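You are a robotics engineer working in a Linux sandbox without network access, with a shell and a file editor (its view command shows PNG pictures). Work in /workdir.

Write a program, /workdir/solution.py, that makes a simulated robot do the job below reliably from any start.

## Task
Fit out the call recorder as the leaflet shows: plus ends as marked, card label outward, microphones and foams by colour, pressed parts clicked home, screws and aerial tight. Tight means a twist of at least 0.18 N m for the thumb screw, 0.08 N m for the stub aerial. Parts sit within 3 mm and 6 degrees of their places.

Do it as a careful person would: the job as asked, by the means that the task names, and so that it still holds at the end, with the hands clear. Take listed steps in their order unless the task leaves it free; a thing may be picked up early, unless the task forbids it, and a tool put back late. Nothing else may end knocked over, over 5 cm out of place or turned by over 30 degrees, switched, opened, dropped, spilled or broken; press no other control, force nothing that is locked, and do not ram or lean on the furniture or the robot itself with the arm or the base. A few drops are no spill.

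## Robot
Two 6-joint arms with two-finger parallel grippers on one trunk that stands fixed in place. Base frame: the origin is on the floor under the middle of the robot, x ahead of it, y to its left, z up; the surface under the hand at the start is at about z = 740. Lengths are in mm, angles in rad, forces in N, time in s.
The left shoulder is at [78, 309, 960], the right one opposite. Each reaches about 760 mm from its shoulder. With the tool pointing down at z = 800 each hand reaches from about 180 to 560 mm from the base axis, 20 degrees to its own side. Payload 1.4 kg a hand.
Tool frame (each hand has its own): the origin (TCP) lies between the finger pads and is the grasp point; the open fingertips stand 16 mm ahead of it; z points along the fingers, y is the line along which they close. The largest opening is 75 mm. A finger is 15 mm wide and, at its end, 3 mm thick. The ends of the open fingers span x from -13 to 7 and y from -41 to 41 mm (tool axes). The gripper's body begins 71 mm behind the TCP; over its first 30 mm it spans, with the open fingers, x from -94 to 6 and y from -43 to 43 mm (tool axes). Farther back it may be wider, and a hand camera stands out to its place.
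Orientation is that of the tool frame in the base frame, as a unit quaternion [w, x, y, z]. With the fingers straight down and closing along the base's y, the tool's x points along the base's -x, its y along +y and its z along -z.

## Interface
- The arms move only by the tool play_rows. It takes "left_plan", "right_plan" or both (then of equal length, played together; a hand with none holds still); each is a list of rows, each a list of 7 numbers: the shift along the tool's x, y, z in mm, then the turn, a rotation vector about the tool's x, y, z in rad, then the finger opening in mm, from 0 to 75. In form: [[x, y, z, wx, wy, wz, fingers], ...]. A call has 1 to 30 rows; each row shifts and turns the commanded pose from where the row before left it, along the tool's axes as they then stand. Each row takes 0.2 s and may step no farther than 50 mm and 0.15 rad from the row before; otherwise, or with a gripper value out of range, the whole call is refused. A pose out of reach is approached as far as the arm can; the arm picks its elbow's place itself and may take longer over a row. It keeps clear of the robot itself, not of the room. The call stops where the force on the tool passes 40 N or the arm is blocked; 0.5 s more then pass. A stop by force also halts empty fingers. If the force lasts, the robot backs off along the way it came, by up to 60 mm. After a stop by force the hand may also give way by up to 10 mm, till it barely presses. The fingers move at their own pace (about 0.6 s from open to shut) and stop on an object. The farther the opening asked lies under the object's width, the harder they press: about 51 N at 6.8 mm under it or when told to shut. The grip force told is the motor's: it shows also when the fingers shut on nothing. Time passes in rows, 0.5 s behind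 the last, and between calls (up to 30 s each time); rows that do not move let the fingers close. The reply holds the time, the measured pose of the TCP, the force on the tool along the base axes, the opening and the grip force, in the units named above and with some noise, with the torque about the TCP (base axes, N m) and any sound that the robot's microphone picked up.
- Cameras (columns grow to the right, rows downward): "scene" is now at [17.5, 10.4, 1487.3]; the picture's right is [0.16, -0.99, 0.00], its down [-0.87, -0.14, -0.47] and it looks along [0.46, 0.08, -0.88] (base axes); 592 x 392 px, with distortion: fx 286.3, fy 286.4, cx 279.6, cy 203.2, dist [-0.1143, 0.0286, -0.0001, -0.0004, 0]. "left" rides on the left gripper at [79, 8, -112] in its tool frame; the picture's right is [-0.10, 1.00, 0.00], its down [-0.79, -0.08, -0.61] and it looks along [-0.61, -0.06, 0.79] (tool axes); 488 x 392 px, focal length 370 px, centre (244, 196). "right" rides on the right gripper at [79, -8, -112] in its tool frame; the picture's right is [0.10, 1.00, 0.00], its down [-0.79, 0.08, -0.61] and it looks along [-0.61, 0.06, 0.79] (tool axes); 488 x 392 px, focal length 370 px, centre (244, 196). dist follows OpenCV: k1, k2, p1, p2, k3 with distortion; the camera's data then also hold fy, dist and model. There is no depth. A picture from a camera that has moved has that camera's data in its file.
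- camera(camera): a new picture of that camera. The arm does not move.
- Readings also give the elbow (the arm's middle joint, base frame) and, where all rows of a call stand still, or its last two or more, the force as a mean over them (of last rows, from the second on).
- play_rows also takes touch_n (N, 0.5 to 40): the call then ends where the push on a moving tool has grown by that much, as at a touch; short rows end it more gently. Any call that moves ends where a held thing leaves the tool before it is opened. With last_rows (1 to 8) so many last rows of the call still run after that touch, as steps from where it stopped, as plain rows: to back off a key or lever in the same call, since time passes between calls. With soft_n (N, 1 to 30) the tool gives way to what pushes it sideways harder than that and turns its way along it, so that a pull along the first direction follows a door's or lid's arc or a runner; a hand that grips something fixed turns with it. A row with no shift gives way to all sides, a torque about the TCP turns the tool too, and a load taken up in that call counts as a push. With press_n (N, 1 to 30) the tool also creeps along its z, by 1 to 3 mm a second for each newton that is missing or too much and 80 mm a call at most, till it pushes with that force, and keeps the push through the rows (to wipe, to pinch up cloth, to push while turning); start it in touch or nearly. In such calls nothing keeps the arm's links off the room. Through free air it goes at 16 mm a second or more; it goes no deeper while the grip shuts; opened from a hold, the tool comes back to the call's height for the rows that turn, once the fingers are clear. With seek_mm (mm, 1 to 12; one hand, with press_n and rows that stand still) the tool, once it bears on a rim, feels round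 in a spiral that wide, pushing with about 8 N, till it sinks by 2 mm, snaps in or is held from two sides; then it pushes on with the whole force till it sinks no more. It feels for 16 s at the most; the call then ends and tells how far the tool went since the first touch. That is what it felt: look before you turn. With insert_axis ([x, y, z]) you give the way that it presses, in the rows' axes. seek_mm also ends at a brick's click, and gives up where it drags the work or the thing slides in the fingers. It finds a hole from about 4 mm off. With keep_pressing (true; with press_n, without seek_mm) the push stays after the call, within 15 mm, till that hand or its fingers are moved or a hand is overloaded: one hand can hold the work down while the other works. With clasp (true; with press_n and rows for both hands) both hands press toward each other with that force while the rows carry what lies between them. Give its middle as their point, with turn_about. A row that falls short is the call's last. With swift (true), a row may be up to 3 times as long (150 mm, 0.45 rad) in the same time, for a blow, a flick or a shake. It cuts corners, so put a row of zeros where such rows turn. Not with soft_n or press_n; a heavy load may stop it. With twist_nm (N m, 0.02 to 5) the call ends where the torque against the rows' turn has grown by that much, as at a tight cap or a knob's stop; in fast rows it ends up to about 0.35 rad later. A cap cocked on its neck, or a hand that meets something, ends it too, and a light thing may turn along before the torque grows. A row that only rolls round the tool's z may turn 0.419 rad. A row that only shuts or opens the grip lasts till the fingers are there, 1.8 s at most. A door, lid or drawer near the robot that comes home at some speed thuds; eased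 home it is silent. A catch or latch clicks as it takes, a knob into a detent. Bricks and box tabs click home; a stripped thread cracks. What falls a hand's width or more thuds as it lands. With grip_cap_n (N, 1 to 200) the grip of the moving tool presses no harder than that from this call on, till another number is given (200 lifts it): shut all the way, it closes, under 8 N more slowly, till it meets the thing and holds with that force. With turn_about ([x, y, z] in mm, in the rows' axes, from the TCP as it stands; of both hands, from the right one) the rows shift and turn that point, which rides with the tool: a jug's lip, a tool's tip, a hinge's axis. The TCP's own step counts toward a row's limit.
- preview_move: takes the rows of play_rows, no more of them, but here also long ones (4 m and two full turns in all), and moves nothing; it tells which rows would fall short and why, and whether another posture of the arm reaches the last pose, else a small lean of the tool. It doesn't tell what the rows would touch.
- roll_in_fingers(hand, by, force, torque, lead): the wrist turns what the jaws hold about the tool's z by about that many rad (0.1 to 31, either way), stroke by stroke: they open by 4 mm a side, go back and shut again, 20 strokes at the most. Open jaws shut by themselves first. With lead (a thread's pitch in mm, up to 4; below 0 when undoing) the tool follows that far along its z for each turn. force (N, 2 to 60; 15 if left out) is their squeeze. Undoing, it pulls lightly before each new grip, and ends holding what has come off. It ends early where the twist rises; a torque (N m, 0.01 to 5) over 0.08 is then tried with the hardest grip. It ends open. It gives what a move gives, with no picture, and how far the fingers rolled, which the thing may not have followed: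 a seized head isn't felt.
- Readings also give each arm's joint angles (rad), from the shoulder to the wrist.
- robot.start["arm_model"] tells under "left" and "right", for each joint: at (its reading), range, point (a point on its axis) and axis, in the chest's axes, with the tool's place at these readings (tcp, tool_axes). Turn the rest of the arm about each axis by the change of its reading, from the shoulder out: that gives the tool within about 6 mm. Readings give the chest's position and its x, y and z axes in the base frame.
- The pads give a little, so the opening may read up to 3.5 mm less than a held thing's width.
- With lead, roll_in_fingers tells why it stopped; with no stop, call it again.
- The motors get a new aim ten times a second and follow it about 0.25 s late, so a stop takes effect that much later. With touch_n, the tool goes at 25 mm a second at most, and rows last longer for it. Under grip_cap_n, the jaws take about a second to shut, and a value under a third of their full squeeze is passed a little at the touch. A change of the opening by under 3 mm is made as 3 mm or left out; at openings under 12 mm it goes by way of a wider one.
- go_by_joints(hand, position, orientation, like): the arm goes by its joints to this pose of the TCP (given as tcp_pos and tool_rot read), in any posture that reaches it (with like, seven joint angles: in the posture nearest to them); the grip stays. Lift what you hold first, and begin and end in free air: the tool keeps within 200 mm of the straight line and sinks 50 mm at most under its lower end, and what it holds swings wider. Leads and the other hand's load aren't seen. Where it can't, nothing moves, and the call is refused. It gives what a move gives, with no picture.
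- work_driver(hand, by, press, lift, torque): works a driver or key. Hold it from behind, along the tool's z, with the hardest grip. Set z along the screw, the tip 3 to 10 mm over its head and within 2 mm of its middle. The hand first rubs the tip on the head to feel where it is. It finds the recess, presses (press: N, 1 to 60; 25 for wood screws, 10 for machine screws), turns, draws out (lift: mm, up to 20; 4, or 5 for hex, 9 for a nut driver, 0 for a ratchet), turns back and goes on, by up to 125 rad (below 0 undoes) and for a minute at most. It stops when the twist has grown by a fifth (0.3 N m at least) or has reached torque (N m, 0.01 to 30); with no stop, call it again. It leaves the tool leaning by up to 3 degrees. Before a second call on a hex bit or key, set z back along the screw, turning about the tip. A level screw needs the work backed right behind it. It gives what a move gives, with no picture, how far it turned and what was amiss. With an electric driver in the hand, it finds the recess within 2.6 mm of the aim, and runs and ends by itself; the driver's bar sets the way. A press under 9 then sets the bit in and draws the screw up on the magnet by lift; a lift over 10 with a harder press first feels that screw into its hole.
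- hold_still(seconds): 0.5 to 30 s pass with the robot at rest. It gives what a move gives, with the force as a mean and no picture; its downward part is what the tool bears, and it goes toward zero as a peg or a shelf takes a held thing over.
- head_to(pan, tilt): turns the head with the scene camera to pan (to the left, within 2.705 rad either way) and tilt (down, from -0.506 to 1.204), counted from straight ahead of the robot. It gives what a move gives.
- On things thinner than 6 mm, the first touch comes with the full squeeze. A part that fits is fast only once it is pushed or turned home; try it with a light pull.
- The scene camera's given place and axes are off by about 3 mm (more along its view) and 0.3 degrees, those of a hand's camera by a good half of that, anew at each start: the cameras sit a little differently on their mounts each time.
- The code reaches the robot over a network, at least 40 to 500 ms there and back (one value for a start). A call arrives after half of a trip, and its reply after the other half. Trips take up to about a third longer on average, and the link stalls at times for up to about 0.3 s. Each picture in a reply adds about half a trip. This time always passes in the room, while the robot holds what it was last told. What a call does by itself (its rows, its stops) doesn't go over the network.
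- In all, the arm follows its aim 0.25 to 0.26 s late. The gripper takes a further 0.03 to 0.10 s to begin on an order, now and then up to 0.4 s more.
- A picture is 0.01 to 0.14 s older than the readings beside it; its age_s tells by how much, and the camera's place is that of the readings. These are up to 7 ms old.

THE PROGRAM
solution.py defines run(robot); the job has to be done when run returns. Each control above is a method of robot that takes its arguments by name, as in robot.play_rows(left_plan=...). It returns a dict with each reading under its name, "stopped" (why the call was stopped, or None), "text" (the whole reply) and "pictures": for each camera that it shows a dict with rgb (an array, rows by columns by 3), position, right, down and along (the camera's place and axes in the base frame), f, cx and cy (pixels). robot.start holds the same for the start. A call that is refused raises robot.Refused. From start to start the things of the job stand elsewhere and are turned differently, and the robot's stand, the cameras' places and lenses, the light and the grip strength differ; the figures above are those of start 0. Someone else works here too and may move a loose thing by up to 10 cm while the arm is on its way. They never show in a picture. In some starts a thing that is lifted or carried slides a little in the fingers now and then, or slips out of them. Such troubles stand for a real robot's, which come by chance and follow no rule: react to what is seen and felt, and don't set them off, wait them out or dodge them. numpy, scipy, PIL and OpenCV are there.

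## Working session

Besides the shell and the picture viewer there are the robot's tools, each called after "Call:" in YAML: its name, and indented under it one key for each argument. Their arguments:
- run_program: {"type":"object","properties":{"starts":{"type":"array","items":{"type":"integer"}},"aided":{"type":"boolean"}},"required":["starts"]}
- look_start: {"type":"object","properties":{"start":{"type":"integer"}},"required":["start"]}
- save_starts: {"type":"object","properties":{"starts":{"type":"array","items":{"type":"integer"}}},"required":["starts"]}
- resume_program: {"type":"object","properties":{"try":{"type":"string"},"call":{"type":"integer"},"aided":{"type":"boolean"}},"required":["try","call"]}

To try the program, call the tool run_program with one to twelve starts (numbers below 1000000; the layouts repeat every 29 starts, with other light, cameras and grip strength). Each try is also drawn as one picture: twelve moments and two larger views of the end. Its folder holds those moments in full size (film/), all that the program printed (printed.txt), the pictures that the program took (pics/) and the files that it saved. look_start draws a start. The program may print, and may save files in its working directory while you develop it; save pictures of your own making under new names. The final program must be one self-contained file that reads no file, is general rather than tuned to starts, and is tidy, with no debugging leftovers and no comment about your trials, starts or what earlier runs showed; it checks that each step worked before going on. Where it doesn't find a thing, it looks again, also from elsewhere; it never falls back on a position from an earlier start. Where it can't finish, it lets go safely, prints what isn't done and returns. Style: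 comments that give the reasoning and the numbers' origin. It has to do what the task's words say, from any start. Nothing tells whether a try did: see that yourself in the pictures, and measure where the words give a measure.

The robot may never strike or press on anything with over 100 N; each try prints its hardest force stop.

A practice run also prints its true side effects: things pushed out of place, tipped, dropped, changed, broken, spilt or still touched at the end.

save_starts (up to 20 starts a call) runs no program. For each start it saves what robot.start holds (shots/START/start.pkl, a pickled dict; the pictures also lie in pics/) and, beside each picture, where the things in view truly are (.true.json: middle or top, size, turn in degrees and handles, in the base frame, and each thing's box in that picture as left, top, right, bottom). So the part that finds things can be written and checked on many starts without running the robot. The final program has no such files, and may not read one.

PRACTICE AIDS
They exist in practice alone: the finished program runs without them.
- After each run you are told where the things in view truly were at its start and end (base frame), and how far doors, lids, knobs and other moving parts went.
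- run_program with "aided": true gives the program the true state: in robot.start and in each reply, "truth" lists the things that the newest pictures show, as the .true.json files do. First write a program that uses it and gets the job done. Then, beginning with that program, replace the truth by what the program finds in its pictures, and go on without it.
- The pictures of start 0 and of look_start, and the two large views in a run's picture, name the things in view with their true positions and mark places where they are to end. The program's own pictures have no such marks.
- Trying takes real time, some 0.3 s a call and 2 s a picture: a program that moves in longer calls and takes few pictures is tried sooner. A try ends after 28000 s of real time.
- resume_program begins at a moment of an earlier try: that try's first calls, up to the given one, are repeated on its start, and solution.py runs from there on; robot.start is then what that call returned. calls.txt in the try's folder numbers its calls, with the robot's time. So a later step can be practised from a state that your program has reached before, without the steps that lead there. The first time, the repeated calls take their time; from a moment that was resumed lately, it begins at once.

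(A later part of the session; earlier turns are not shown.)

```bash
cd /workdir; cat dev/p4_arm.py
```

```text
from p3_vision import *


def log(*a):  # DEV
    pass  # DEV


# --------------------------------------------------------------------- arm
# Joint angles q are counted from the posture with the upper arm upright and
# the tool straight down; the lengths are those of robot.start["arm_model"].
HALF = np.pi / 2
LOW = np.array([-2.58, -1.536, 0.035 - HALF, -1.536 - HALF, -1.536, -2.059])
HIGH = np.array([2.58, 2.059, 3.054 - HALF, 1.536 - HALF, 1.536, 2.059])
LINKS = [(Z, (0, 0, 0)), (Y, (20, 0, 0)), (Y, (0, 0, 264)), (Y, (245, 0, 60)), (X, (0, 0, -74)), (Z, (0, 0, 0))]
DOWN = turn(np.pi * Y)
FLANGE = DOWN @ shift(44, 0, 166.3)
FOREARM, BEND = np.hypot(245, 60), np.arctan2(245, 60)
# The hand cameras' mean places on the tool; each start's own is measured.
MOUNT = {"left": shift(78.55, 8.07, -110.89) @ turn((-0.4940, -0.5450, 1.6024)),
         "right": shift(79.19, -7.81, -111.47) @ turn((-0.5327, -0.4831, 1.4159))}
# Measured on the joints: stiffness in N mm / rad; the lag behind the command that
# friction causes, its scatter, and half the play between motor and link, in rad.
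STIFF = np.array([80, 80, 80, 10, 10, 10]) * 1e3
DRAG = np.array([5.5, 19, 14, 12, 12, 10]) * 1e-3
SCATTER = np.array([2.2, 5, 5, 4, 3.5, 3.5]) * 1e-3
PLAY = np.array([3, 0, 0, 0, 1.5, 1.5]) * 1e-3
# What a fit of joint offsets and the foot's place leaves over, in mm and rad.
STRAY = np.repeat([0.6, 0.003], 3)
JOINT_SETS = [np.flatnonzero([k >> j & 1 for j in range(6)]) for k in range(1, 64)]


def chain(q):
    """The six joints' frames and the tool's, seen from the arm's foot."""
    frames, T = [], np.eye(4)
    for (axis, offset), angle in zip(LINKS, q):
        step = turn(axis * angle)
        step[:3, 3] = offset
        T = T @ step
        frames.append(T)
    return frames + [T @ FLANGE]


def angles(T):
    """The inverse of chain() with the elbow up; None out of reach."""
    wrist = T[:3, 3] - T[:3, :3] @ (44, 0, 166.3)
    swing = np.arctan2(wrist[1], wrist[0])
    M = (turn(-swing * Z) @ T @ DOWN)[:3, :3]
    pitch = np.arctan2(M[0, 2], M[2, 2])
    x, z = np.hypot(*wrist[:2]) - 20 + 74 * np.sin(pitch), wrist[2] + 74 * np.cos(pitch)
    cos = (x * x + z * z - 264 ** 2 - FOREARM ** 2) / (2 * 264 * FOREARM)
    if abs(cos) > 1:
        return None
    elbow = np.arccos(cos)
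    shoulder = np.arctan2(x, z) - np.arctan2(FOREARM * np.sin(elbow), 264 + FOREARM * cos)
    return np.array([swing, shoulder, elbow - BEND, pitch - shoulder - elbow + BEND,
                     np.arcsin(min(max(-M[1, 2], -1), 1)), np.arctan2(M[1, 0], M[1, 1])])


def slack(q):
    """How far a posture is from the joints' ends and from the stretched elbow."""
    return float(min((q - LOW).min(), (HIGH - q).min(), q[2] + BEND - 0.15))


def jacobian(frames, point):
    """Shift of a point, and the turn, for each joint (base axes)."""
    axes = np.array([F[:3, :3] @ axis for F, (axis, _) in zip(frames, LINKS)])
    return np.vstack([np.cross(axes, point - np.array([F[:3, 3] for F in frames[:6]])).T, axes.T])


def finger_balls():
    """Balls (x, y, z, radius) that fill the finger on the +y side when shut."""
    balls = []
    for z in (14.8, 10, 5, 0, -6, -13, -21, -30, -40, -50, -60):
        far, inner, outer = (np.interp(z, SECTIONS[:, 0], SECTIONS[:, k]) for k in (1, 2, 3))
        r = (outer - inner) / 2
        balls += [(x, inner + r, z, r) for x in np.linspace(far + r, 6.4 - r, int((6.4 - far) / (4 + r)) + 1)]
    return np.array(balls)


FINGER = finger_balls()
PALM = np.array([(x, y, -86, 15) for x in (-79, -56, -33, -9) for y in (-29, -10, 10, 29)]
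                + [(x, y, z, 4) for x in (-90, 2) for y in np.linspace(-40, 40, 7) for z in (-75, -97)]
                + [(x, y, z, r) for x, z, r in ((-86, -67, 7), (-74, -56, 6)) for y in np.linspace(-36, 36, 7)]     # a rack
                + [(-44, 0, z, 34) for z in (-115, -140, -166)]
                + [(x, 0, -124, 10) for x in range(-5, 80, 14)]       # the camera's stalk
                + [(86, 0, -122, 26)], float)                         # the camera, on either hand


def hand_balls(opening):
    finger = FINGER + (0, opening / 2, 0, 0)
    return np.vstack([finger, finger * (1, -1, 1, 1), PALM])


def moved(T, balls):
    return np.c_[apply(T, balls[:, :3]), balls[:, 3]]


def read_pose(reply, name):
    T = shift(reply[name + "_tcp_pos"])
    T[:3, :3] = Rotation.from_quat(np.roll(reply[name + "_tool_rot"], -1)).as_matrix()
    return T


def camera_pose(picture):
    return frame(picture["right"], picture["along"], picture["position"])


class Obstacles:
    """Boxes and cylinders, as (pose, half sizes, is round), and the table."""

    def __init__(self, solids, balls=None):
        self.poses = np.array([s[0] for s in solids]).reshape(-1, 4, 4)
        self.half = np.array([s[1] for s in solids], float).reshape(-1, 3)
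        self.round = np.array([s[2] for s in solids], bool)
        self.span = np.einsum("kij,kj->ki", np.abs(self.poses[:, :3, :3]), self.half)
        self.balls = balls      # the other arm

    def distances(self, balls, far=30.0, table=True):
        """Each ball's distance from the nearest obstacle, `far` at most."""
        p, r = balls[:, :3], balls[:, 3]
        out = np.minimum(p[:, 2] - TABLE, far + r) if table else far + r
        close = (np.abs(p[:, None] - self.poses[:, :3, 3]) < self.span + (r + far)[:, None, None]).all(-1)
        i, k = np.nonzero(close)
        local = np.abs(np.einsum("ni,nij->nj", p[i] - self.poses[k, :3, 3], self.poses[k, :3, :3]))
        local[:, 0] = np.where(self.round[k], np.hypot(local[:, 0], local[:, 1]), local[:, 0])
        local[self.round[k], 1] = -1e3
        d = local - self.half[k]
        np.minimum.at(out, i, np.sqrt((np.maximum(d, 0) ** 2).sum(1)) + np.minimum(d.max(1, initial=-1e3), 0))
        if self.balls is not None:
            # The robot keeps its arms apart by itself; 20 mm more spares it that.
            big = np.flatnonzero(r > 12)
            apart = np.linalg.norm(p[big, None] - self.balls[:, :3], axis=-1) - self.balls[:, 3]
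            out[big] = np.minimum(out[big], apart.min(1) - 20)
        return out - r

    def clearance(self, balls, **options):
        return float(self.distances(balls, **options).min())


class Belief:
    """A Kalman filter over the errors of arms, cameras and things. Each look
    ties a thing to a camera, and so mends both by what is least sure."""

    def __init__(self):
        self.cov, self.nodes = np.zeros((0, 0)), []

    def add(self, node, spread):
        node.slot = slice(len(self.cov), len(self.cov) + len(spread))
        self.cov = np.pad(self.cov, (0, len(spread)))
        self.nodes.append(node)
        self.reset(node.slot, spread)

    def reset(self, slot, spread):
        self.cov[slot] = self.cov[:, slot] = 0
        self.loosen(slot, spread)

    def loosen(self, slot, spread):
        self.cov[slot, slot] += np.diag(np.square(spread))

    def update(self, A, S, x, C):
        """A maps the errors to a motion of covariance S, which was found to be x with covariance C."""
        K = self.cov @ A.T @ np.linalg.inv(S)
        self.cov -= K @ (S - C) @ K.T
        self.cov = (self.cov + self.cov.T) / 2
        for node in self.nodes:
            node.correct(K[node.slot] @ x)


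class Body:
    """A thing or the head's camera. It lies at `local` on its parent: the
    base (None), another thing or a hand."""

    def __init__(self, belief, name, kind=None):
        self.belief, self.name, self.kind = belief, name, kind
        self.parent, self.local = None, np.eye(4)
        self.known = self.sure = self.fitted = False        # sure: a hand's camera has seen it there
        self.unseen = None      # which spots of the table are still to be searched for it
        belief.add(self, np.zeros(6))

    @property
    def base(self):
        return np.eye(4) if self.parent is None else self.parent.pose

    @property
    def pose(self):
        return self.base @ self.local

    @property
    def centre(self):
        return apply(self.pose, self.kind.middle if self.kind else np.zeros(3))

    @property
    def item(self):
        """Its mesh and pose, as it is to be drawn."""
        return isinstance(self.parent, Arm) and self.kind.dented or self.kind.mesh, self.pose

    def rides(self, other):
        return self.parent is other or (isinstance(self.parent, Body) and self.parent.rides(other))

    def put(self, pose, spread, parent=None):
        """Sets the pose, with its scatter in the parent's axes."""
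        self.parent, self.known = parent, True
        self.local = inv(self.base) @ pose
        self.belief.reset(self.slot, spread)

    def motion(self, point):
        """How each error of the filter moves a point of this body."""
        A = np.zeros((6, len(self.belief.cov))) if self.parent is None else self.parent.motion(point)
        A[:, self.slot] = lever(self.base, self.centre, point)
        return A

    def correct(self, x):
        self.local = about(apply(self.local, self.kind.middle if self.kind else np.zeros(3)), x) @ self.local


class Arm:
    """One arm. All poses are true ones: the readings' errors (an offset on each
    joint, a misplaced foot and a stray rest at the tool) are measured by eye."""

    def __init__(self, robot, belief, name):
        self.robot, self.belief, self.name = robot, belief, name
        self.side = 1 if name == "left" else -1
        self.stand = shift(60, 300 * self.side, 960)
        self.error = np.zeros(18)
        belief.add(self, np.r_[[0.015, 0.015, 0.015, 0.035, 0.035, 0.04], [5] * 3, [0.01] * 3, STRAY])
        self.correct(self.error)
        self.mount = MOUNT[name]
        self.q = np.zeros(6)
        self.drag, self.bias = DRAG.copy(), np.zeros(6)     # each joint's lag is learnt: bias +- drag
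        self.heard = ""
        self.load, self.load_at = np.zeros(3), np.zeros(3)      # the force it is to exert, and where on the tool
        self.take(robot.start)
        self.grip = min(self.width, 75)
        self.aim = self.motors.copy()           # the commanded joint angles

    def correct(self, x):
        self.error = self.error + x
        self.foot, self.stray = self.stand @ nudge(self.error[6:12]), nudge(self.error[12:])

    def motion(self, point):
        frames, A = self.frames(self.q), np.zeros((6, len(self.belief.cov)))
        A[:, self.slot] = np.hstack([jacobian(frames, point), lever(self.foot, self.foot[:3, 3], point),
                                     lever(frames[-1], frames[-1][:3, 3], point)])
        return A

    def take(self, reply):
        s, a = self.side, np.radians(np.degrees(reply[self.name + "_joint angles"]).round(1))
        self.weigh(np.array([-s * a[0], a[1], a[3] - HALF, a[4] - HALF, s * (a[5] - HALF), s * a[6]]),
                   read_pose(reply, self.name))
        self.width = reply[self.name + "_grip_width"]
        self.reply = reply

    def weigh(self, q, read):
        """The angles come in steps of 0.1 degrees (0.6 mrad of error), the tool's
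        place to 0.1 mm and its turn to 0.8 mrad; all are weighed together."""
        frames = [self.stand @ F for F in chain(q)]
        T = frames[-1]
        J, noise = jacobian(frames, T[:3, 3]), np.diag((np.repeat([0.1, 8e-4], 3) / 6e-4) ** 2)
        self.motors = q + J.T @ np.linalg.solve(J @ J.T + noise, np.r_[(read - T)[:3, 3], rotvec(read @ inv(T))])
        q = np.clip(self.q, self.motors - PLAY, self.motors + PLAY)
        # The stray error and the bias belong to a posture, so they fade as the arm moves on.
        keep, part = np.exp(-norm(q - self.q) / 0.7), slice(self.slot.stop - 6, self.slot.stop)
        self.belief.cov[part] *= keep
        self.belief.cov[:, part] *= keep
        self.belief.loosen(part, STRAY * np.sqrt(1 - keep ** 2))
        self.correct(np.r_[np.zeros(12), (keep - 1) * self.error[12:]])
        self.q, self.bias = q, self.bias * keep

    def frames(self, q):
        frames = [self.foot @ F for F in chain(q + self.error[:6])]
        return frames[:6] + [frames[6] @ self.stray]

    @property
    def pose(self):
        return self.frames(self.q)[-1]

    @property
    def told(self):
        """The tool's pose as the robot itself reckons it."""
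        return self.stand @ chain(self.motors)[-1]

    def solve(self, T, margin=0.07):
        """The readings that put the tool at T, if it can go there."""
        q = angles(inv(self.foot) @ T @ inv(self.stray))
        if q is None or slack(q) < margin or slack(q - self.error[:6]) < margin:
            return None
        return q - self.error[:6]

    def balls(self, q, hand):
        """The arm as balls, given those that ride on the tool."""
        frames = self.frames(q)
        shoulder, elbow, wrist, bend = (frames[k][:3, 3] for k in (1, 2, 3, 4))
        along = np.linspace(0.2, 1, 5)[:, None]
        links = np.vstack([shoulder + (elbow - shoulder) * along, elbow + (wrist - elbow) * along,
                           bend + 40 * frames[3][:3, 0]])
        return np.vstack([moved(frames[-1], hand), np.c_[links, np.full(len(links), 46)]])

    def play(self, aims, **options):
        """Sends commanded joint angles as rows, cut to the rows' limits."""
        rows, last = [], self.aim
        T = chain(last)[-1]
        for aim in aims:
            # A command beyond the joints' ends would be cut short, and the count of rows lost.
            aim = np.clip(aim, np.maximum(LOW + 0.01, [-9, -9, 0.1 - BEND, -9, -9, -9]), HIGH - 0.01)
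            n = int(np.abs(aim - last).max() / 0.12) + 1
            while True:
                poses = [chain(last + (aim - last) * k / n)[-1] for k in range(1, n + 1)]
                steps = [gap(A, B) for A, B in zip([T] + poses, poses)]
                if all(norm(s[:3]) < 48 and norm(s[3:]) < 0.145 for s in steps):
                    break
                n += 1
            rows += [[*map(float, s), float(self.grip)] for s in steps]
            last, T = aim, poses[-1]
        self.aim = last.copy()
        for k in range(0, len(rows), 30):
            self.take(self.robot.play_rows(**{self.name + "_plan": rows[k:k + 30]}, **options))
            self.heard += self.reply["text"]
            if self.reply["stopped"]:
                self.aim = self.motors.copy()       # as the robot has it after a stop
                return False
            if "out of reach" in self.reply["text"]:
                self.resync()
                self.reply["stopped"] = "a row fell short"
                return False
        return True

    def resync(self):
        """Rows are relative, so where the command isn't known it is set anew."""
        T = self.told
        self.aim = self.motors.copy()
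        self.take(self.robot.go_by_joints(hand=self.name, position=T[:3, 3].tolist(),
                                          orientation=np.roll(Rotation.from_matrix(T[:3, :3]).as_quat(), 1).tolist()))

    def sag(self, q):
        """What the command must lead by, friction aside, for the joints to bear the load."""
        frames = self.frames(q)
        return self.bias + self.load @ jacobian(frames, apply(frames[-1], self.load_at))[:3] / STIFF

    def follow(self, path, rest=2, **options):
        """Goes along joint angles, leading each joint by its friction."""
        aims, last, full = [], self.q, self.drag + PLAY
        lead = np.clip(self.aim - self.q - self.sag(self.q), -full, full)
        for q in path:
            lead = np.where(np.abs(q - last) > 1e-3, np.sign(q - last) * full, lead)
            aims.append(q + lead + self.sag(q))
            last = q
        return self.play(aims + aims[-1:] * rest, **options)

    def step(self, joints, moves):
        """Moves these joints alone. The others are eased toward the middle of their friction, which holds them."""
        sag = self.sag(self.q)
        aim = self.motors + sag + np.clip(self.aim - self.motors - sag, -0.4 * self.drag, 0.4 * self.drag)
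        aim[joints] = (self.q + sag)[joints] + moves + np.sign(moves) * (self.drag + PLAY)[joints]
        return self.play([aim] * 3)

    def trim(self, tip, goal, within, tries=8, drift=(0, 0)):
        """Brings the tool's point `tip` to where it is at the pose `goal`, within so much sideways
        (of a line that drifts by `drift` for each mm down), in height, in tilt and in yaw. The joints
        stick and slip, so each try moves only those that will do and that scatter least.
        Returns the last miss, in units of `within`."""
        scale = np.eye(6)
        scale[:2, 2] = drift
        scale /= np.array(within)[[0, 0, 1, 2, 2, 3], None]

        def size(e):
            return max(norm(e[:2]), abs(e[2]), norm(e[3:5]), abs(e[5]))

        stuck = 0
        for k in range(tries + 1):
            frames = self.frames(self.q)
            point = apply(frames[-1], tip)
            miss = scale @ np.r_[apply(goal, tip) - point, rotvec(goal @ inv(frames[-1]))]
            log("   trim", miss / np.diag(scale) * (1, 1, 1, 1e3, 1e3, 1e3), self.bias * 1e3)  # DEV
            if size(miss) < 1 or k == tries:
                break
            J, options = scale @ jacobian(frames, point), []
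            for joints in JOINT_SETS:
                moves = np.linalg.lstsq(J[:, joints], miss, rcond=None)[0]
                rest = size(miss - J[:, joints] @ moves)
                options.append((30 * max(rest - 0.8, 0) + rest + norm(J[:, joints] * SCATTER[joints]) + 5 * norm(moves), joints, moves))
            _, joints, moves = min(options, key=lambda o: o[0])
            log("     move", joints + 1, moves * 1e3)  # DEV
            before, ways = self.motors, np.sign(moves)
            if np.abs(moves).max() > 0.15 or stuck > 2 or not self.step(joints, moves):
                break
            # A hand that stays far off, try after try, rests on something.
            stuck = stuck + 1 if norm(self.motors - before) < 0.15 * norm(moves) and norm(moves) > 0.02 else 0
            late = (self.aim - self.motors - self.sag(self.q))[joints] - ways * self.drag[joints]
            late = np.clip(late + 4e-3 * ways * (np.abs(self.motors - before)[joints] < 1e-3), -0.01, 0.01)
            self.bias[joints] += 0.35 * late
            self.drag[joints] = np.clip(self.drag[joints] + 0.12 * ways * late, 0.6 * DRAG[joints], 1.5 * DRAG[joints])
        return size(miss)

    def arc(self, tip):
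        """Where the point `tip` goes, and the shoulder's turn, for each mm that the shoulder alone lowers it."""
        frames = self.frames(self.q)
        way = jacobian(frames, apply(frames[-1], tip))[:3, 1]
        return way / -way[2], 1 / -way[2]

    def dip(self, tip, depth):
        """Lowers the hand by the shoulder alone, which keeps the other joints where they were trimmed."""
        return self.step([1], depth * self.arc(tip)[1])

    def bear(self, tip, q, forces):
        """Stays at the angles q and pushes down at `tip` with each force in turn. Every joint
        gets just the lead that its share of the force needs, so nothing is shoved sideways."""
        frames = self.frames(q)
        share = -jacobian(frames, apply(frames[-1], tip))[2] / STIFF
        return self.play([q + self.sag(q) + share * f + np.clip(share * f, -DRAG, DRAG) * [0, 1, 1, 0, 0, 0] for f in forces])

    def line(self, T, step=15.0):
        """Joint angles along the straight way to T; None if it leaves the reach."""
        start = self.pose
        way = gap(start, T)
        n = int(max(norm(way[:3]) / step, norm(way[3:]) / 0.08)) + 1
        path = [self.solve(start @ nudge(way * k / n), 0.02) for k in range(1, n + 1)]
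        return None if any(q is None for q in path) else path

    def set_grip(self, opening, **options):
        self.grip = opening
        return self.play([self.aim], **options)
```

```bash
cd /workdir; cat dev/p5_world.py
```

```text
from p4_arm import *

# ------------------------------------------------------------------- world
HEAD_TILT = 1.03        # with it the head's camera sees the table from edge to edge
RESTING = np.array([1, 1, 0.02, 0.001, 0.001, 0.012])       # scatter of a thing on a level top, for each mm sideways


class World:
    """What the robot believes of the room, and how it looks at it."""

    def __init__(self, robot):
        self.robot, self.belief = robot, Belief()
        self.arms = [Arm(robot, self.belief, name) for name in ("left", "right")]
        self.head = Body(self.belief, "head")
        self.told_head = camera_pose(robot.start["pictures"]["scene"])
        self.head.put(self.told_head, np.repeat([3.5, 0.005], 3))
        self.table = self.spots = None      # two opposite corners, and points all over it
        self.gains = {}
        self.things = []
        # They are looked for in this order: large and plain things first.
        self.case, self.lid = self.add("case", CASE), self.add("lid", LID)
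        self.board, self.block = self.add("board", BOARD), self.add("block", BLOCK)
        self.leaflet = self.add("leaflet", LEAFLET)
        self.foams = {c: self.add(c + " foam", kind) for c, kind in FOAMS.items()}
        self.microphones = {c: self.add(c + " microphone", kind) for c, kind in MICROPHONES.items()}
        self.cells = [self.add(f"cell {k + 1}", CELL) for k in range(4)]
        self.aerial = self.add("aerial", AERIAL)
        self.screws = [self.add(f"screw {k + 1}", SCREW) for k in range(2)]
        self.card, self.drier = self.add("card", CARD), self.add("drier", DRIER)
        for arm in self.arms:
            self.measure_mount(arm, robot.start["pictures"][arm.name])

    def add(self, name, kind):
        self.things.append(Body(self.belief, name, kind))
        return self.things[-1]

    def known(self, but=()):
        return [b for b in self.things if b.known and b not in but]

    def items(self, but=()):
        return [b.item for b in self.known(but)]

    def other(self, arm):
        return self.arms[arm is self.arms[0]]

    def held(self, arm):
        return next((b for b in self.things if b.parent is arm), None)

    def inside(self, points):
        """How far points lie inside the table's edge."""
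        return np.minimum(points[..., :2] - self.table[0], self.table[1] - points[..., :2]).min(-1)

    def ground(self, points, but=()):
        """The height of the top that lies under each point."""
        points = np.atleast_2d(points)
        z = np.full(len(points), TABLE)
        for b in self.known(but):
            for pose, half, _ in b.kind.solids if b.kind.big and b is not self.leaflet else ():
                if half[0] > 100 and half[1] > 15:
                    T = b.pose @ pose
                    over = (np.abs(apply(inv(T), points)[:, :2]) < half[:2]).all(1)
                    z[over] = np.maximum(z[over], T[2, 3] + half[2])
        return z

    # ---------------------------------------------------------- pictures
    def measure_mount(self, arm, picture):
        """Finds the camera's place on the hand from the fingers' outlines. It
        differs from the mean by about 1 mm, 2 mm along the view, and 2 mrad."""
        rgb = picture["rgb"].astype(np.float32)
        rgb *= PAINTS[MAT] / np.percentile(rgb.reshape(-1, 3), 70, axis=0).astype(np.float32)
        view = View(rgb, picture["f"], (picture["cx"] - 0.5, picture["cy"] - 0.5), MOUNT[arm.name])
        items = hand_meshes(arm.side, arm.width)
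        prior, x = np.diag(np.array([1, 1, 2.2, 0.0025, 0.0025, 0.0025]) ** -2.0), np.zeros(6)
        for reach, blur in ((12, 6), (8, 3), (6, 2), (4, 1.4), (3, 1), (3, 0.8)):
            view.pose, H, g = MOUNT[arm.name] @ nudge(x), prior.copy(), prior @ x
            for k in (0, 1):
                outline, local = Outline(view, items, k, most=300), inv(view.pose) @ items[k][1]
                outline.search(reach)
                now = outline.offsets(local)
                miss, weight = outline.match(now, blur)
                weight *= (np.linalg.norm(outline.step, axis=1) > 50) / (1 + blur ** 2)
                J = np.array([(outline.offsets(inv(nudge(d)) @ local) - now) / d.sum() for d in STEPS]).T
                H, g = H + J.T @ (J * weight[:, None]), g + J.T @ (weight * miss)
            x -= np.linalg.solve(H, g)
        arm.mount = MOUNT[arm.name] @ nudge(x)

    def look(self, carrier):
        """A new picture from an arm or the head, taken at rest."""
        if carrier is self.head:
            return self.view(carrier, self.robot.camera(camera="scene")["pictures"]["scene"])
        for _ in range(3):      # the joints creep on for about a second
            before, picture = carrier.told, self.robot.camera(camera=carrier.name)["pictures"][carrier.name]
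            carrier.take(self.robot.hold_still(seconds=0.5))
            log("still?", gap(before, carrier.told) * (1, 1, 1, 1e3, 1e3, 1e3))  # DEV
            if norm(gap(before, carrier.told)[:3]) < 0.5:
                break
        return self.view(carrier, picture)

    def view(self, carrier, picture):
        rgb, f = picture["rgb"].astype(np.float32), picture["f"]
        centre = np.array([picture["cx"], picture["cy"]]) - 0.5
        blind = np.zeros(rgb.shape[:2], np.uint8)
        if picture.get("dist") is not None:
            K = np.array([[f, 0, centre[0]], [0, picture["fy"], centre[1]], [0, 0, 1]])
            centre = centre + 30        # room for the corners, which the lens draws in
            maps = cv2.initUndistortRectifyMap(K, np.array(picture["dist"], float), None, np.array(
                [[f, 0, centre[0]], [0, f, centre[1]], [0, 0, 1]]), (rgb.shape[1] + 60, rgb.shape[0] + 60), cv2.CV_32FC1)
            rgb = np.maximum(cv2.remap(rgb, *maps, cv2.INTER_CUBIC, borderMode=cv2.BORDER_REPLICATE), 0)
            blind = cv2.remap(blind, *maps, cv2.INTER_NEAREST, borderValue=1)
        if carrier is self.head:
            told = camera_pose(picture)
            self.head.local, self.told_head = self.head.local @ inv(self.told_head) @ told, told
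        view = View(rgb, f, centre, None)
        view.carrier, view.blind = carrier, blind
        self.aim_view(view)
        for arm in self.arms:
            if arm is carrier:
                view.robot = [(mesh, inv(arm.mount) @ pose) for mesh, pose in hand_meshes(arm.side, arm.width)]
            else:
                balls = moved(inv(view.pose), arm.balls(arm.q, hand_balls(arm.width)))
                for ball in balls[balls[:, 2] > 40]:
                    u, v = np.clip(view.pixels(ball[:3]), -9999, 9999).astype(int)
                    cv2.circle(blind, (int(u), int(v)), int((1.25 * ball[3] + 8) * f / ball[2]) + 1, 1, -1)
        self.balance(view)
        return view

    def aim_view(self, view):
        view.pose = self.head.pose if view.carrier is self.head else view.carrier.pose @ view.carrier.mount

    def balance(self, view):
        """Scales the colours so that the bare table looks like MAT, and marks where the table is."""
        h, w = view.blind.shape
        spots = view.at_height(np.stack(np.meshgrid(np.arange(w), np.arange(h)), -1), TABLE)[..., :2]
        if self.table is None:
            bare = (np.abs(spots - (500, 0)) < (230, 520)).all(-1)      # within the arms' reach there is table
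        else:
            bare = view.table = self.inside(spots) > 0
        bare = bare & (view.blind == 0) & (Drawing(view, self.items()).owner == -1)
        if bare.sum() > 8000 or view.carrier not in self.gains:
            values = view.raw[bare if bare.sum() > 500 else view.blind == 0]
            level = values.sum(1)
            low, high = np.percentile(level, (40, 85))          # shadows and strays are left out
            self.gains[view.carrier] = PAINTS[MAT] / np.median(values[(level >= low) & (level <= high)], 0)
        view.develop(self.gains[view.carrier])
        if self.table is None:
            like = (misfit(cv2.blur(view.rgb, (3, 3)), MAT) < 0.8) & (view.blind == 0)
            like &= (np.abs(spots - (550, 0)) < (420, 720)).all(-1)
            like = cv2.morphologyEx(like.astype(np.uint8), cv2.MORPH_OPEN, np.ones((7, 7), np.uint8))
            _, labels, stats, _ = cv2.connectedComponentsWithStats(like)
            self.table = np.percentile(spots[labels == 1 + stats[1:, 4].argmax()], (0.1, 99.9), axis=0)
            spots = np.mgrid[150:850:50, -700:701:50, TABLE:TABLE + 1].reshape(3, -1).T
            self.spots = spots[self.inside(spots) > 10]
            self.spots[:, 2] += 15
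            self.balance(view)

    # ----------------------------------------------------------- measuring
    def doubt(self, view, body):
        """How the filter's errors move a body against a camera, and the covariance
        of that motion with what one look may be off by: some tenths of a pixel
        in an outline mislead most along the line of sight."""
        centre = body.centre
        A = body.motion(centre) - view.carrier.motion(centre)
        ray = centre - view.pose[:3, 3]
        pixel_size = norm(ray) / view.f
        noise = np.diag(np.repeat([0.3 * pixel_size, (0.35 if body.kind.big else 0.7) * pixel_size / body.kind.size], 3) ** 2)
        noise[:3, :3] += np.outer(ray, ray) * ((0.6 if body.kind.big else 0.7) * pixel_size / body.kind.size) ** 2
        return A, A @ self.belief.cov @ A.T + noise

    def sight(self, view, body, moved_by=0.0, enough=0.33):
        """Measures a body in a view; it may have slid by `moved_by` mm. Returns
        the share of its outline that was found, or 0 if that wasn't enough."""
        self.aim_view(view)
        group = [body] + [b for b in self.known() if b.rides(body)]
        moving, others = [b.item for b in group], self.items(group)
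        kept, best = self.belief.cov, None
        for slid in (0.0, moved_by) if moved_by else (0.0,):
            self.belief.cov = kept.copy()
            self.belief.loosen(body.slot, self.freedom(body) * slid)
            A, S = self.doubt(view, body)
            found = fit(view, moving, others, body.centre, S)
            if found and found[1] >= enough * (0.7 if body.kind.dented else 1):      # a foam's edges are faint
                x, support, H = found
                strain = x @ np.linalg.solve(S, x)
                # The nearer explanation stands unless it is strained or fits clearly worse.
                score = support - 0.004 * strain - 0.06 * (slid > 0)
                if best is None or score > best[0]:
                    best = score, support, self.belief.cov, (A, S, x, np.linalg.inv(np.linalg.inv(S) + H))
                if support > 0.72 and strain < 15:
                    break
        self.belief.cov = kept if best is None else best[2]
        if best is not None:
            self.belief.update(*best[3])
            self.aim_view(view)
        return 0.0 if best is None else best[1]

    def shares(self, view):
        """How much of each known thing a view should show, 0 to 1; nothing of small things far off."""
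        self.aim_view(view)
        things, owner, out = self.known(), Drawing(view, self.items()).owner, {}
        for body in things:
            local = apply(inv(view.pose) @ body.pose, body.kind.dots[0])
            uv = view.pixels(local)
            own = [k for k, b in enumerate(things) if b is body or b.rides(body)]
            out[body] = np.mean(((uv > 2) & (uv < view.size - 3)).all(1) & (local[:, 2] < (700 if body.kind.big else 480))
                                & (local[:, 2] > 40) & np.isin(pixel(owner, uv), own) & (pixel(view.blind, uv) == 0))
        return out

    def review(self, view):
        """Measures all that a hand's view should show, and searches it for what is missing."""
        shares = self.shares(view)
        for body in self.known([self.leaflet]):
            if shares[body] > (0.25 if body.kind.big else 0.55) and not (body.fitted and not body.kind.big):
                if self.sight(view, body, 3 if body.sure else 6, 0.4 if body.kind.big else 0.33):
                    body.sure = True
                elif shares[body] > (0.6 if body.kind.big else 0.7) and not (body.fitted or isinstance(body.parent, Arm)):
                    if not body.sure:
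                        self.lose(body)
                    body.sure = False
        for body in self.search(view, [b for b in self.things if not b.known and not b.kind.big]):
            if self.shares(view)[body] > 0.55:
                body.known = body.sure = bool(self.sight(view, body, 3))
        local = apply(inv(view.pose), self.spots)
        uv, drawing = view.pixels(local), Drawing(view, self.items())
        seen = (((uv > 25) & (uv < view.size - 25)).all(1) & (local[:, 2] > 0) & (local[:, 2] < 480)
                & (pixel(drawing.near, uv) * (local[:, 2] - 25) < 1) & (pixel(view.blind, uv) == 0))
        for body in self.things:
            body.unseen = (body.unseen | body.sure) & (~seen | body.known)

    def lose(self, body):
        """A thing isn't where it was thought to be; it may be anywhere."""
        log("lost", body.name)
        body.local, body.parent = body.pose, None
        body.known = body.sure = False

    def freedom(self, body, held=False):
        """How a body may shift and turn, in its parent's axes, for each mm that it slides."""
        if held or isinstance(body.parent, Arm):
            return np.array([1, 0.05, 1, 0.003, 0.04, 0.01])        # flat pads hold it in their plane
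        if body is self.leaflet:
            return np.array([2, 2, 0.5, 0.001, 0.004, 0.01])        # its stand isn't known exactly
        if body.kind.big:
            return RESTING * (1, 1, 1, 0.1, 0.1, 0.6)
        return np.array([1, 1, 0.15, 0.01, 0.01, 0.035])

    # ----------------------------------------------------------- searching
    def candidates(self, clues, body):
        """The likeliest ways for a body to rest in a view: [(score, mean, pose), ...]."""
        view, kind = clues.view, body.kind
        maps = clues.maps(kind)
        radius = kind.size * view.f / max(view.pose[2, 3] - TABLE, 60) * 0.85
        heat = cv2.GaussianBlur(np.maximum(maps[0].max(0), 0), (0, 0), 0.3 * radius)
        v, u = np.nonzero((heat >= cv2.dilate(heat, np.ones((5, 5), np.uint8))) & (heat > 0.04))
        seeds = np.c_[u, v][np.argsort(-heat[v, u])]
        seeds = seeds[:5 if kind.big else 16]
        spread = square(9) * 0.65 * radius
        uv, seed = (seeds[:, None] + spread).reshape(-1, 2), np.repeat(np.arange(len(seeds)), len(spread))
        levels = [TABLE] if kind.big else np.unique(np.r_[TABLE, self.ground(view.at_height(uv, TABLE + 25), [body]).round(1)])
        found = {}
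        for r, (tilt, height) in enumerate(kind.rests if len(uv) else ()):
            centres = np.vstack([view.at_height(uv, z + height) for z in levels])
            z = centres[:, 2] - height
            fits = kind.big | (np.abs(self.ground(centres, [body]) - z) < 0.2)
            if height < kind.length / 2 - 1 and not tilt:
                fits &= z > TABLE + 25          # sunk into a hole, which only the block and the case have
            centres, owner = centres[fits], np.tile(seed, len(levels))[fits]
            if body is self.leaflet:
                yaws = [0.0]                    # it faces the robot
            else:
                yaws = np.arange(0, 2 * np.pi / max(kind.turns, 1), np.pi / 8) if tilt or kind.turns else [0.0]
            for yaw in yaws if len(centres) else ():
                total = clues.weigh(kind, maps, turn(yaw * Z) @ turn(tilt * Y), centres, 2)[0]
                for s in np.unique(owner):
                    k = np.where(owner == s, total, -np.inf).argmax()
                    key = (s, r, len(yaws) > 1 and int(yaw / np.pi * 2 + 0.01))
                    if key not in found or total[k] > found[key][0]:
                        found[key] = total[k], centres[k], yaw, tilt
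        out = []
        for _, centre, yaw, tilt in sorted(found.values(), key=lambda f: -f[0])[:8]:
            for step in (1, 0.6, 0.35, 0.2, 0.1):
                centres = centre + np.c_[square(5) * kind.size * 0.2 * step, np.zeros(25)]
                tries = [(clues.weigh(kind, maps, turn(a * Z) @ turn(tilt * Y), centres), a)
                         for a in (yaw + step * np.array([0, -0.25, 0.25]) if tilt or kind.turns else [yaw])]
                (total, mean, _), yaw = max(tries, key=lambda t: t[0][0].max())
                centre = centres[total.argmax()]
            # Where it is a close call, a thing that can stand is taken to stand.
            out.append((total.max() * (1 if tilt else 1.1), mean[total.argmax()], shift(centre) @ turn(yaw * Z) @ turn(tilt * Y) @ shift(-kind.middle)))
        return sorted(out, key=lambda c: -c[0])

    def search(self, view, bodies):
        """Looks for unknown bodies anywhere in a view. Parts resemble each other,
        so whichever explains most takes its place first. Returns those found."""
        if not bodies:
            return []
        self.aim_view(view)
        clues, found = Clues(view, self.items(), 1 if view.carrier is self.head else 4), []
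        queue = [[np.inf, None, b] for b in bodies]
        while queue:
            # Large things come first and in their order, as the others lie on and behind them.
            entry = queue[0] if queue[0][2].kind.big else max(queue, key=lambda e: e[0])
            _, pose, body = entry
            if pose is None:
                score, mean, pose = (self.candidates(clues, body) or [(0, 0, None)])[0]
                for e in queue:
                    if e[2].kind is body.kind:
                        e[:2] = score, pose
                if mean < (0.5 if body.kind.big else 0.12):
                    queue = [e for e in queue if e[2].kind is not body.kind]
                continue
            queue = [[score, None, b] for score, _, b in queue if b is not body]
            self.anchor(view, body, pose)
            if body.kind.big:
                self.sight(view, body, enough=0.25)
            if body is self.lid:
                self.read_lid(view)
            clues.explain(self.items(), view.window(body.kind.mesh, body.pose, 6))
            found.append(body)
        return found

    def read_lid(self, view):
        """Only its lettering tells the lid's sides apart. The bold line is on its -y side."""
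        ink = []
        for y in (-34, 34):
            strip = apply(inv(view.pose) @ self.lid.pose, np.c_[square(40) * (70, 16) + (0, y), np.full(1600, 23)])
            grey = pixel(view.rgb.sum(-1), view.pixels(strip))
            ink.append(np.maximum(grey - np.median(grey), 0).mean())
        log("ink", ink)  # DEV
        if ink[1] > ink[0]:
            self.lid.local = self.lid.local @ turn(np.pi * Z)

    def anchor(self, view, body, pose):
        """Puts a body where a view shows it; sideways it shares that camera's errors."""
        body.put(pose, np.zeros(6))
        A = view.carrier.motion(body.centre) * np.array([1, 1, 0, 0, 0, 1])[:, None]
        cov = self.belief.cov
        cov[body.slot] = A @ cov
        cov[:, body.slot] = cov @ A.T
        self.belief.loosen(body.slot, self.freedom(body) * (2 + 0.005 * norm(body.centre - view.pose[:3, 3])))
```

```bash
cd /workdir; cat dev/p6_plan.py
```

```text
from p5_world import *

# ---------------------------------------------------------------- planning
# The trunk's platform and the head's mast, as the head's camera shows them.
TRUNK = [slab((-200, 170), (-420, 420), (0, 895)), drum(70, (895, 1500))]
HOVER = 45.0        # a hand comes and goes straight down and up over this height
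FINGERTIP = np.array([1.0, 0, 16])


class Grip:
    """The tool's pose on a thing, the thing's width there, and what speaks against it."""

    def __init__(self, pose, width, cost=0.0, fits=True):
        self.pose, self.width, self.cost = pose, width, cost
        self.fits = fits        # whether the thing can be fitted in this grip, or only moved
        # A thing that points at the hand's camera hides its own tip.
        self.cost += 6 * max(abs(unit(MOUNT["left"][:3, 3] * (1, 0, 1)) @ inv(pose)[:3, 2]) - 0.85, 0)


def grips(point, width, slants, depths=(7,), cost=0.0, across=(0,), fits=True):
    """Grips that close along y (turned by `across` about z) on a point, which then lies
    `depth` ahead of the TCP. The tool comes down -z, slanted about the closing line."""
    return [Grip(shift(point) @ turn(a * Z) @ turn(-np.radians(s) * Y) @ DOWN @ shift(1, 0, -d), width,
                 cost + 0.06 * (d - depths[0]), fits) for a in across for s in slants for d in depths]


def both(*degrees):
    return sorted({s * d for d in degrees for s in (-1, 1)})


STEEP, ANY = both(0, 15, 30, 40), both(0, 15, 30, 45, 55, 65, 75, 90, 110, 130)
FLIPS = (0, np.pi)
GRIPS = {
    CELL: grips((0, 0, 24), 25.4, both(90, 75, 105, 60, 120, 50, 130), (9, 12))
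    + grips((0, 0, 38), 25.4, both(0, 25, 40), fits=False) + grips((0, 0, 10), 25.4, both(180, 155, 140), fits=False)
    + [Grip(shift(0, 0, 24) @ turn(s * HALF * X) @ DOWN @ shift(1, 0, -9), 49, 1.0, False) for s in (-1, 1)],
    CARD: grips((0, 0, 25), 2, STEEP, (10,), across=FLIPS),
    DRIER: grips((0, 0, 22), 18.7, STEEP, (9,)) + grips((0, 0, 18), 18.7, both(45, 50), (11,))
    + grips((0, 0, 15), 18.7, both(65, 90, 115, 135), (11,), fits=False),
    SCREW: grips((0, 0, 39), 25.5, ANY, (8, 12)),
    AERIAL: grips((0, 0, 12), 20.8, ANY, (9, 12)),
    LID: grips((0, 0, 33), 14, both(0, 15), (10,), across=FLIPS)
    + [g for x in (-26, 0, 26) for g in grips((x, 0, 34), 14, both(30, 40, 47, 53), (10,), abs(x) / 30, FLIPS, False)]
    + grips((0, 0, 33), 70, STEEP, (10,), 1.5, (HALF, -HALF), False),
    CASE: [g for x in (-35, 35) for g in grips((x, 58.5, 28), 45, STEEP, (8,), across=FLIPS)]
    + [g for x in (-60, -20, 20, 60) for g in grips((x, -79.6, 20), 2.8, STEEP, (8,), 1.5, FLIPS)]
    + [g for x in (-113.6, 113.6) for y in (-55, 12) for g in grips((x, y, 20), 2.8, STEEP, (8,), 2.0, (HALF, -HALF))]}
for colour in SOCKETS:
    GRIPS[MICROPHONES[colour]] = grips((0, 0, 22), 20.2, ANY, (9, 12)) + grips((0, 0, 48), 15.6, ANY, (9, 12), 0.3)
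    GRIPS[FOAMS[colour]] = grips((0, 0, 22), 31.8, ANY, (6,))


class Stance:
    """One way for an arm to be at a thing in a grip."""

    def __init__(self, arm, grip, tool, swivel, cost):
        self.arm, self.grip, self.tool, self.swivel, self.cost = arm, grip, tool, swivel, cost
        self.opening = 75
        # It comes and goes upward, as far as the fingers' plane allows.
        self.up = unit(Z - tool[:3, 1] * tool[2, 1])

    def raised(self, height):
        return shift(self.up * height) @ self.tool


def solids_of(kind, pose):
    return [(pose @ local, half, is_round) for local, half, is_round in kind.solids]


def level(pose):
    """A round thing's pose, spun so that its y axis is level."""
    return pose if abs(pose[2, 2]) > 0.95 else frame(Z, pose[:3, 2], pose[:3, 3])


class Planner:
    """Chooses grips and ways that the arms can manage without touching anything."""

    def __init__(self, world):
        self.world = world
        self.failed = []        # (body, tool's pose); a new try prefers another way

    def obstacles(self, but=(), arm=None, extra=()):
        """All that stands still; with `arm`, the other arm too."""
        solids = [solid for b in self.world.known(but) if not any(b.rides(a) for a in self.world.arms)
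                  for solid in solids_of(b.kind, b.pose)]
        other = arm and self.world.other(arm)
        return Obstacles([*solids, *TRUNK, *extra], other and other.balls(other.q, self.riders(other)))

    def riders(self, arm):
        """The balls of a hand and of what it holds."""
        return np.vstack([hand_balls(max(arm.width, arm.grip))]
                         + [moved(b.local, b.kind.balls) for b in self.world.things if b.parent is arm])

    def stances(self, arm, body, pose, grip, obstacles, placing=False, swivels=(0,), strict=True):
        """The ways to hold a body at `pose` in this grip, best first. A lying thing swivels
        into line as the fingers close on it. Plans are made with `strict` margins, so
        that they can still be carried out when things turn out to lie a little differently."""
        kind, out = body.kind, []
        margin, least, skew = (0.09, 1.2, 0.5) if strict else (0.04, -1.0, 0.65)
        count = kind.turns or 24
        pose = pose if kind.turns else level(pose)
        own = Obstacles(solids_of(kind, pose))
        pivot = apply(pose @ grip.pose, (-1, 0, 9))
        for swivel in swivels:
            there = about(pivot, np.r_[0, 0, 0, 0, 0, swivel]) @ pose
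            if swivel and obstacles.clearance(moved(there, kind.balls) + (0, 0, 6, 0), table=False) < least - 0.7:
                continue
            for k in range(count):
                tool = there @ turn(2 * np.pi * k / count * Z) @ grip.pose
                if tool[2, 2] > -0.35 or abs(tool[2, 1]) > skew:
                    continue
                stance = Stance(arm, grip, tool, swivel, grip.cost + 3 * abs(swivel) + 3 * abs(tool[2, 1]))
                low, high = arm.solve(tool, margin), arm.solve(stance.raised(HOVER), margin)
                if low is None or high is None or (strict and own.clearance(moved(tool, PALM), table=False) < 4):
                    continue
                costs = []
                for spare in 30 * abs(swivel) + np.array([20, 13, 7]):
                    opening = min(grip.width + spare, 75)
                    room = self.room(arm, stance, low, opening, obstacles)
                    if room > least:
                        costs.append((4 / max(room, 1) + max(1 - room, 0) + 8 / (opening - grip.width), opening))
                    if room > 5:
                        break
                if costs:
                    cost, stance.opening = min(costs)
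                    stance.cost += cost + 0.12 / min(slack(low), slack(high), 0.5) + (2.5 if placing else 1) * (1 + tool[2, 2])
                    stance.cost += sum(max(3 - 6 * norm(gap(T, tool) * (0.005, 0.005, 0.005, 1, 1, 1)), 0)
                                       for b, T in self.failed if b is body)
                    out.append(stance)
        return sorted(out, key=lambda s: s.cost)

    def room(self, arm, stance, q, opening, obstacles):
        """The least gap round a hand on its way to a stance, 8 mm at most. The
        body and the links, whose shapes are rougher, need 4 mm more."""
        hand = hand_balls(opening)
        hand[-len(PALM):, 3] += 4
        room = min(obstacles.clearance(moved(stance.tool, hand), far=8), 8)
        if room > -1:
            balls = [moved(stance.raised(h), hand) for h in (8, 20, HOVER)] + [arm.balls(q, hand[:0])]
            room = min(room, obstacles.clearance(np.vstack(balls), far=8))
        return room

    def takes(self, body, pose=None, arms=None):
        """For each arm and grip, the best stance to take a body from where it lies."""
        pose = body.pose if pose is None else pose
        obstacles, best = self.obstacles([body]), {}
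        lying = not body.kind.turns and abs(pose[2, 2]) < 0.5
        for swivels in ((0,), (-0.25, 0.25), (-0.5, 0.5))[:3 if lying else 1]:
            for arm in arms or self.world.arms:
                for grip in GRIPS[body.kind]:
                    if (arm, grip) not in best:
                        for stance in self.stances(arm, body, pose, grip, obstacles, swivels=swivels)[:1]:
                            best[arm, grip] = stance
        return best

    def ways_out(self, body, obstacles):
        """Clear shifts on the table that bring a body nearer or give it more room, best first."""
        balls = moved(body.pose, body.kind.balls)

        def room(way):
            return obstacles.clearance(balls + np.r_[way, 0], far=20, table=False)

        def plight(way):
            far = min(norm((body.centre + way - arm.foot[:3, 3])[:2]) for arm in self.world.arms)
            return max(far - 610, 0) - (0.2 if body.kind.big else 2) * room(way) + 0.05 * norm(way)

        least, ways = min(room(np.zeros(3)) - 0.5, 6), []
        for heading in circle(1, 0):
            for way in heading * np.arange(8, 90, 8)[:, None]:
                if room(way) < least or self.world.inside(body.centre + way) < 60:
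                    break
                ways.append(way)
        ways.sort(key=plight)
        return [w for k, w in enumerate(ways) if all(unit(w) @ unit(v) < 0.99 for v in ways[:k])][:5]

    def rake(self, body):
        """A stance of the shut fingertips behind a body or, where they can't get
        there, on top of it; and the way to draw them. None if there is none."""
        obstacles, own, hand = self.obstacles([body]), Obstacles(solids_of(body.kind, body.pose)), hand_balls(0)
        heights = np.arange(apply(body.pose, body.kind.mesh.points)[:, 2].max() + 8, TABLE + 3, -2.0)
        behind, options = np.arange(-body.kind.size, min(body.kind.size, 40) + 40, 5.0), []
        for rank, way in enumerate(self.ways_out(body, obstacles)):
            tips = (body.centre * (1, 1, 0) - behind[:, None] * unit(way))[:, None] + heights[:, None] * Z
            for arm, tilt, spin in itertools.product(self.world.arms, (0, 0.4, 0.7, 0.9, 1.05, 1.2), both(0, HALF, 1.9)):
                radial = turn(np.arctan2(*(body.centre - arm.foot[:3, 3])[1::-1]) * Z)
                R = radial @ turn(-tilt * Y) @ turn(spin * Z) @ DOWN @ shift(-FINGERTIP)
                if arm.solve(shift(tips[0, -1]) @ R) is None:
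                    continue
                # How far down the hand gets at each point, and how deep it then hooks behind something.
                balls = np.pad(tips, ((0, 0), (0, 0), (0, 1)))[:, :, None] + moved(R, hand)
                free = (own.distances(balls.reshape(-1, 4), far=2).reshape(balls.shape[:3]) > 0).all(-1)
                lowest = np.maximum(np.cumprod(free, 1).sum(1) - 1, 0)
                on = own.distances((balls[np.arange(len(behind)), lowest] - (0, 0, 3, 0)).reshape(-1, 4), far=2, table=False)
                rest, on = heights[lowest], (on.reshape(len(behind), -1)[:, :len(FINGER) * 2] < 0).any(1)
                for k in range(3, len(behind)):
                    hook = rest[max(k - 8, 0):k].max() - rest[k]
                    if hook > 3 or (on[k - 3:k + 1].all() and rest[k - 3:k].min() >= rest[k]):
                        cost = 0.6 * rank - np.clip(hook, 0, 12) / 4 + 1.5 * tilt + 0.015 * behind[k] * (1 if hook > 3 else 0.3)
                        options.append((cost, arm, shift(tips[k, lowest[k]]) @ R, way + unit(way) * 12))
        for cost, arm, tool, way in sorted(options, key=lambda o: o[0]):
            stance = Stance(arm, None, tool, 0, cost)
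            stance.up = Z
            poses = [shift(way * t + Z * h) @ tool for t in (0, 0.3, 0.6, 1) for h in (0, 20, HOVER)]
            if all(q is not None and obstacles.clearance(arm.balls(q, hand), far=4, table=False) > 2
                   and obstacles.clearance(moved(T, PALM), far=8) > 6 for T in poses for q in [arm.solve(T, 0.08)]):
                return stance, way
        return None

    def route(self, arm, goal, room):
        """Joint angles to `goal` that keep `room` mm from everything; None if there is no way."""
        start, obstacles, hand = arm.q, self.obstacles(arm=arm), self.riders(arm)

        def gap_at(q):
            return obstacles.clearance(arm.balls(q, hand), far=room + 1)

        def lifted(q, height, draw):
            T = arm.frames(q)[-1]
            inward = unit((arm.foot[:3, 3] - T[:3, 3]) * (1, 1, 0))
            up = arm.solve(shift(Z * height + inward * draw) @ T, 0.03) if height else q
            return np.clip(q - (0, height / 450, 0, 0, 0, 0), LOW + 0.05, HIGH - 0.05) if up is None else up

        # Near its ends the way may be as tight as the ends are.
        ends = [(q, min(gap_at(q) - 1.5, room)) for q in (start, goal)]
        for a, b, draw in ((0, 0, 0), (50, 0, 0), (0, 50, 0), (50, 50, 0), (110, 110, 0), (110, 110, 70), (190, 190, 70)):
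            corners = [start, lifted(start, a, draw), lifted(goal, b, draw), goal]
            path = []
            for p, q in zip(corners, corners[1:]):
                n = int(np.ceil(np.abs((q - p) * (1.3, 1.3, 1.3, 1, 1, 0.5)).max() / 0.05))
                path += [p + (q - p) * (k + 1) / n for k in range(n)]
            if all(gap_at(q) >= min(least + 60 * norm(q - end) for end, least in ends + [(q, room)]) for q in path):
                return path[::-2][::-1] or [goal]
        return None
```

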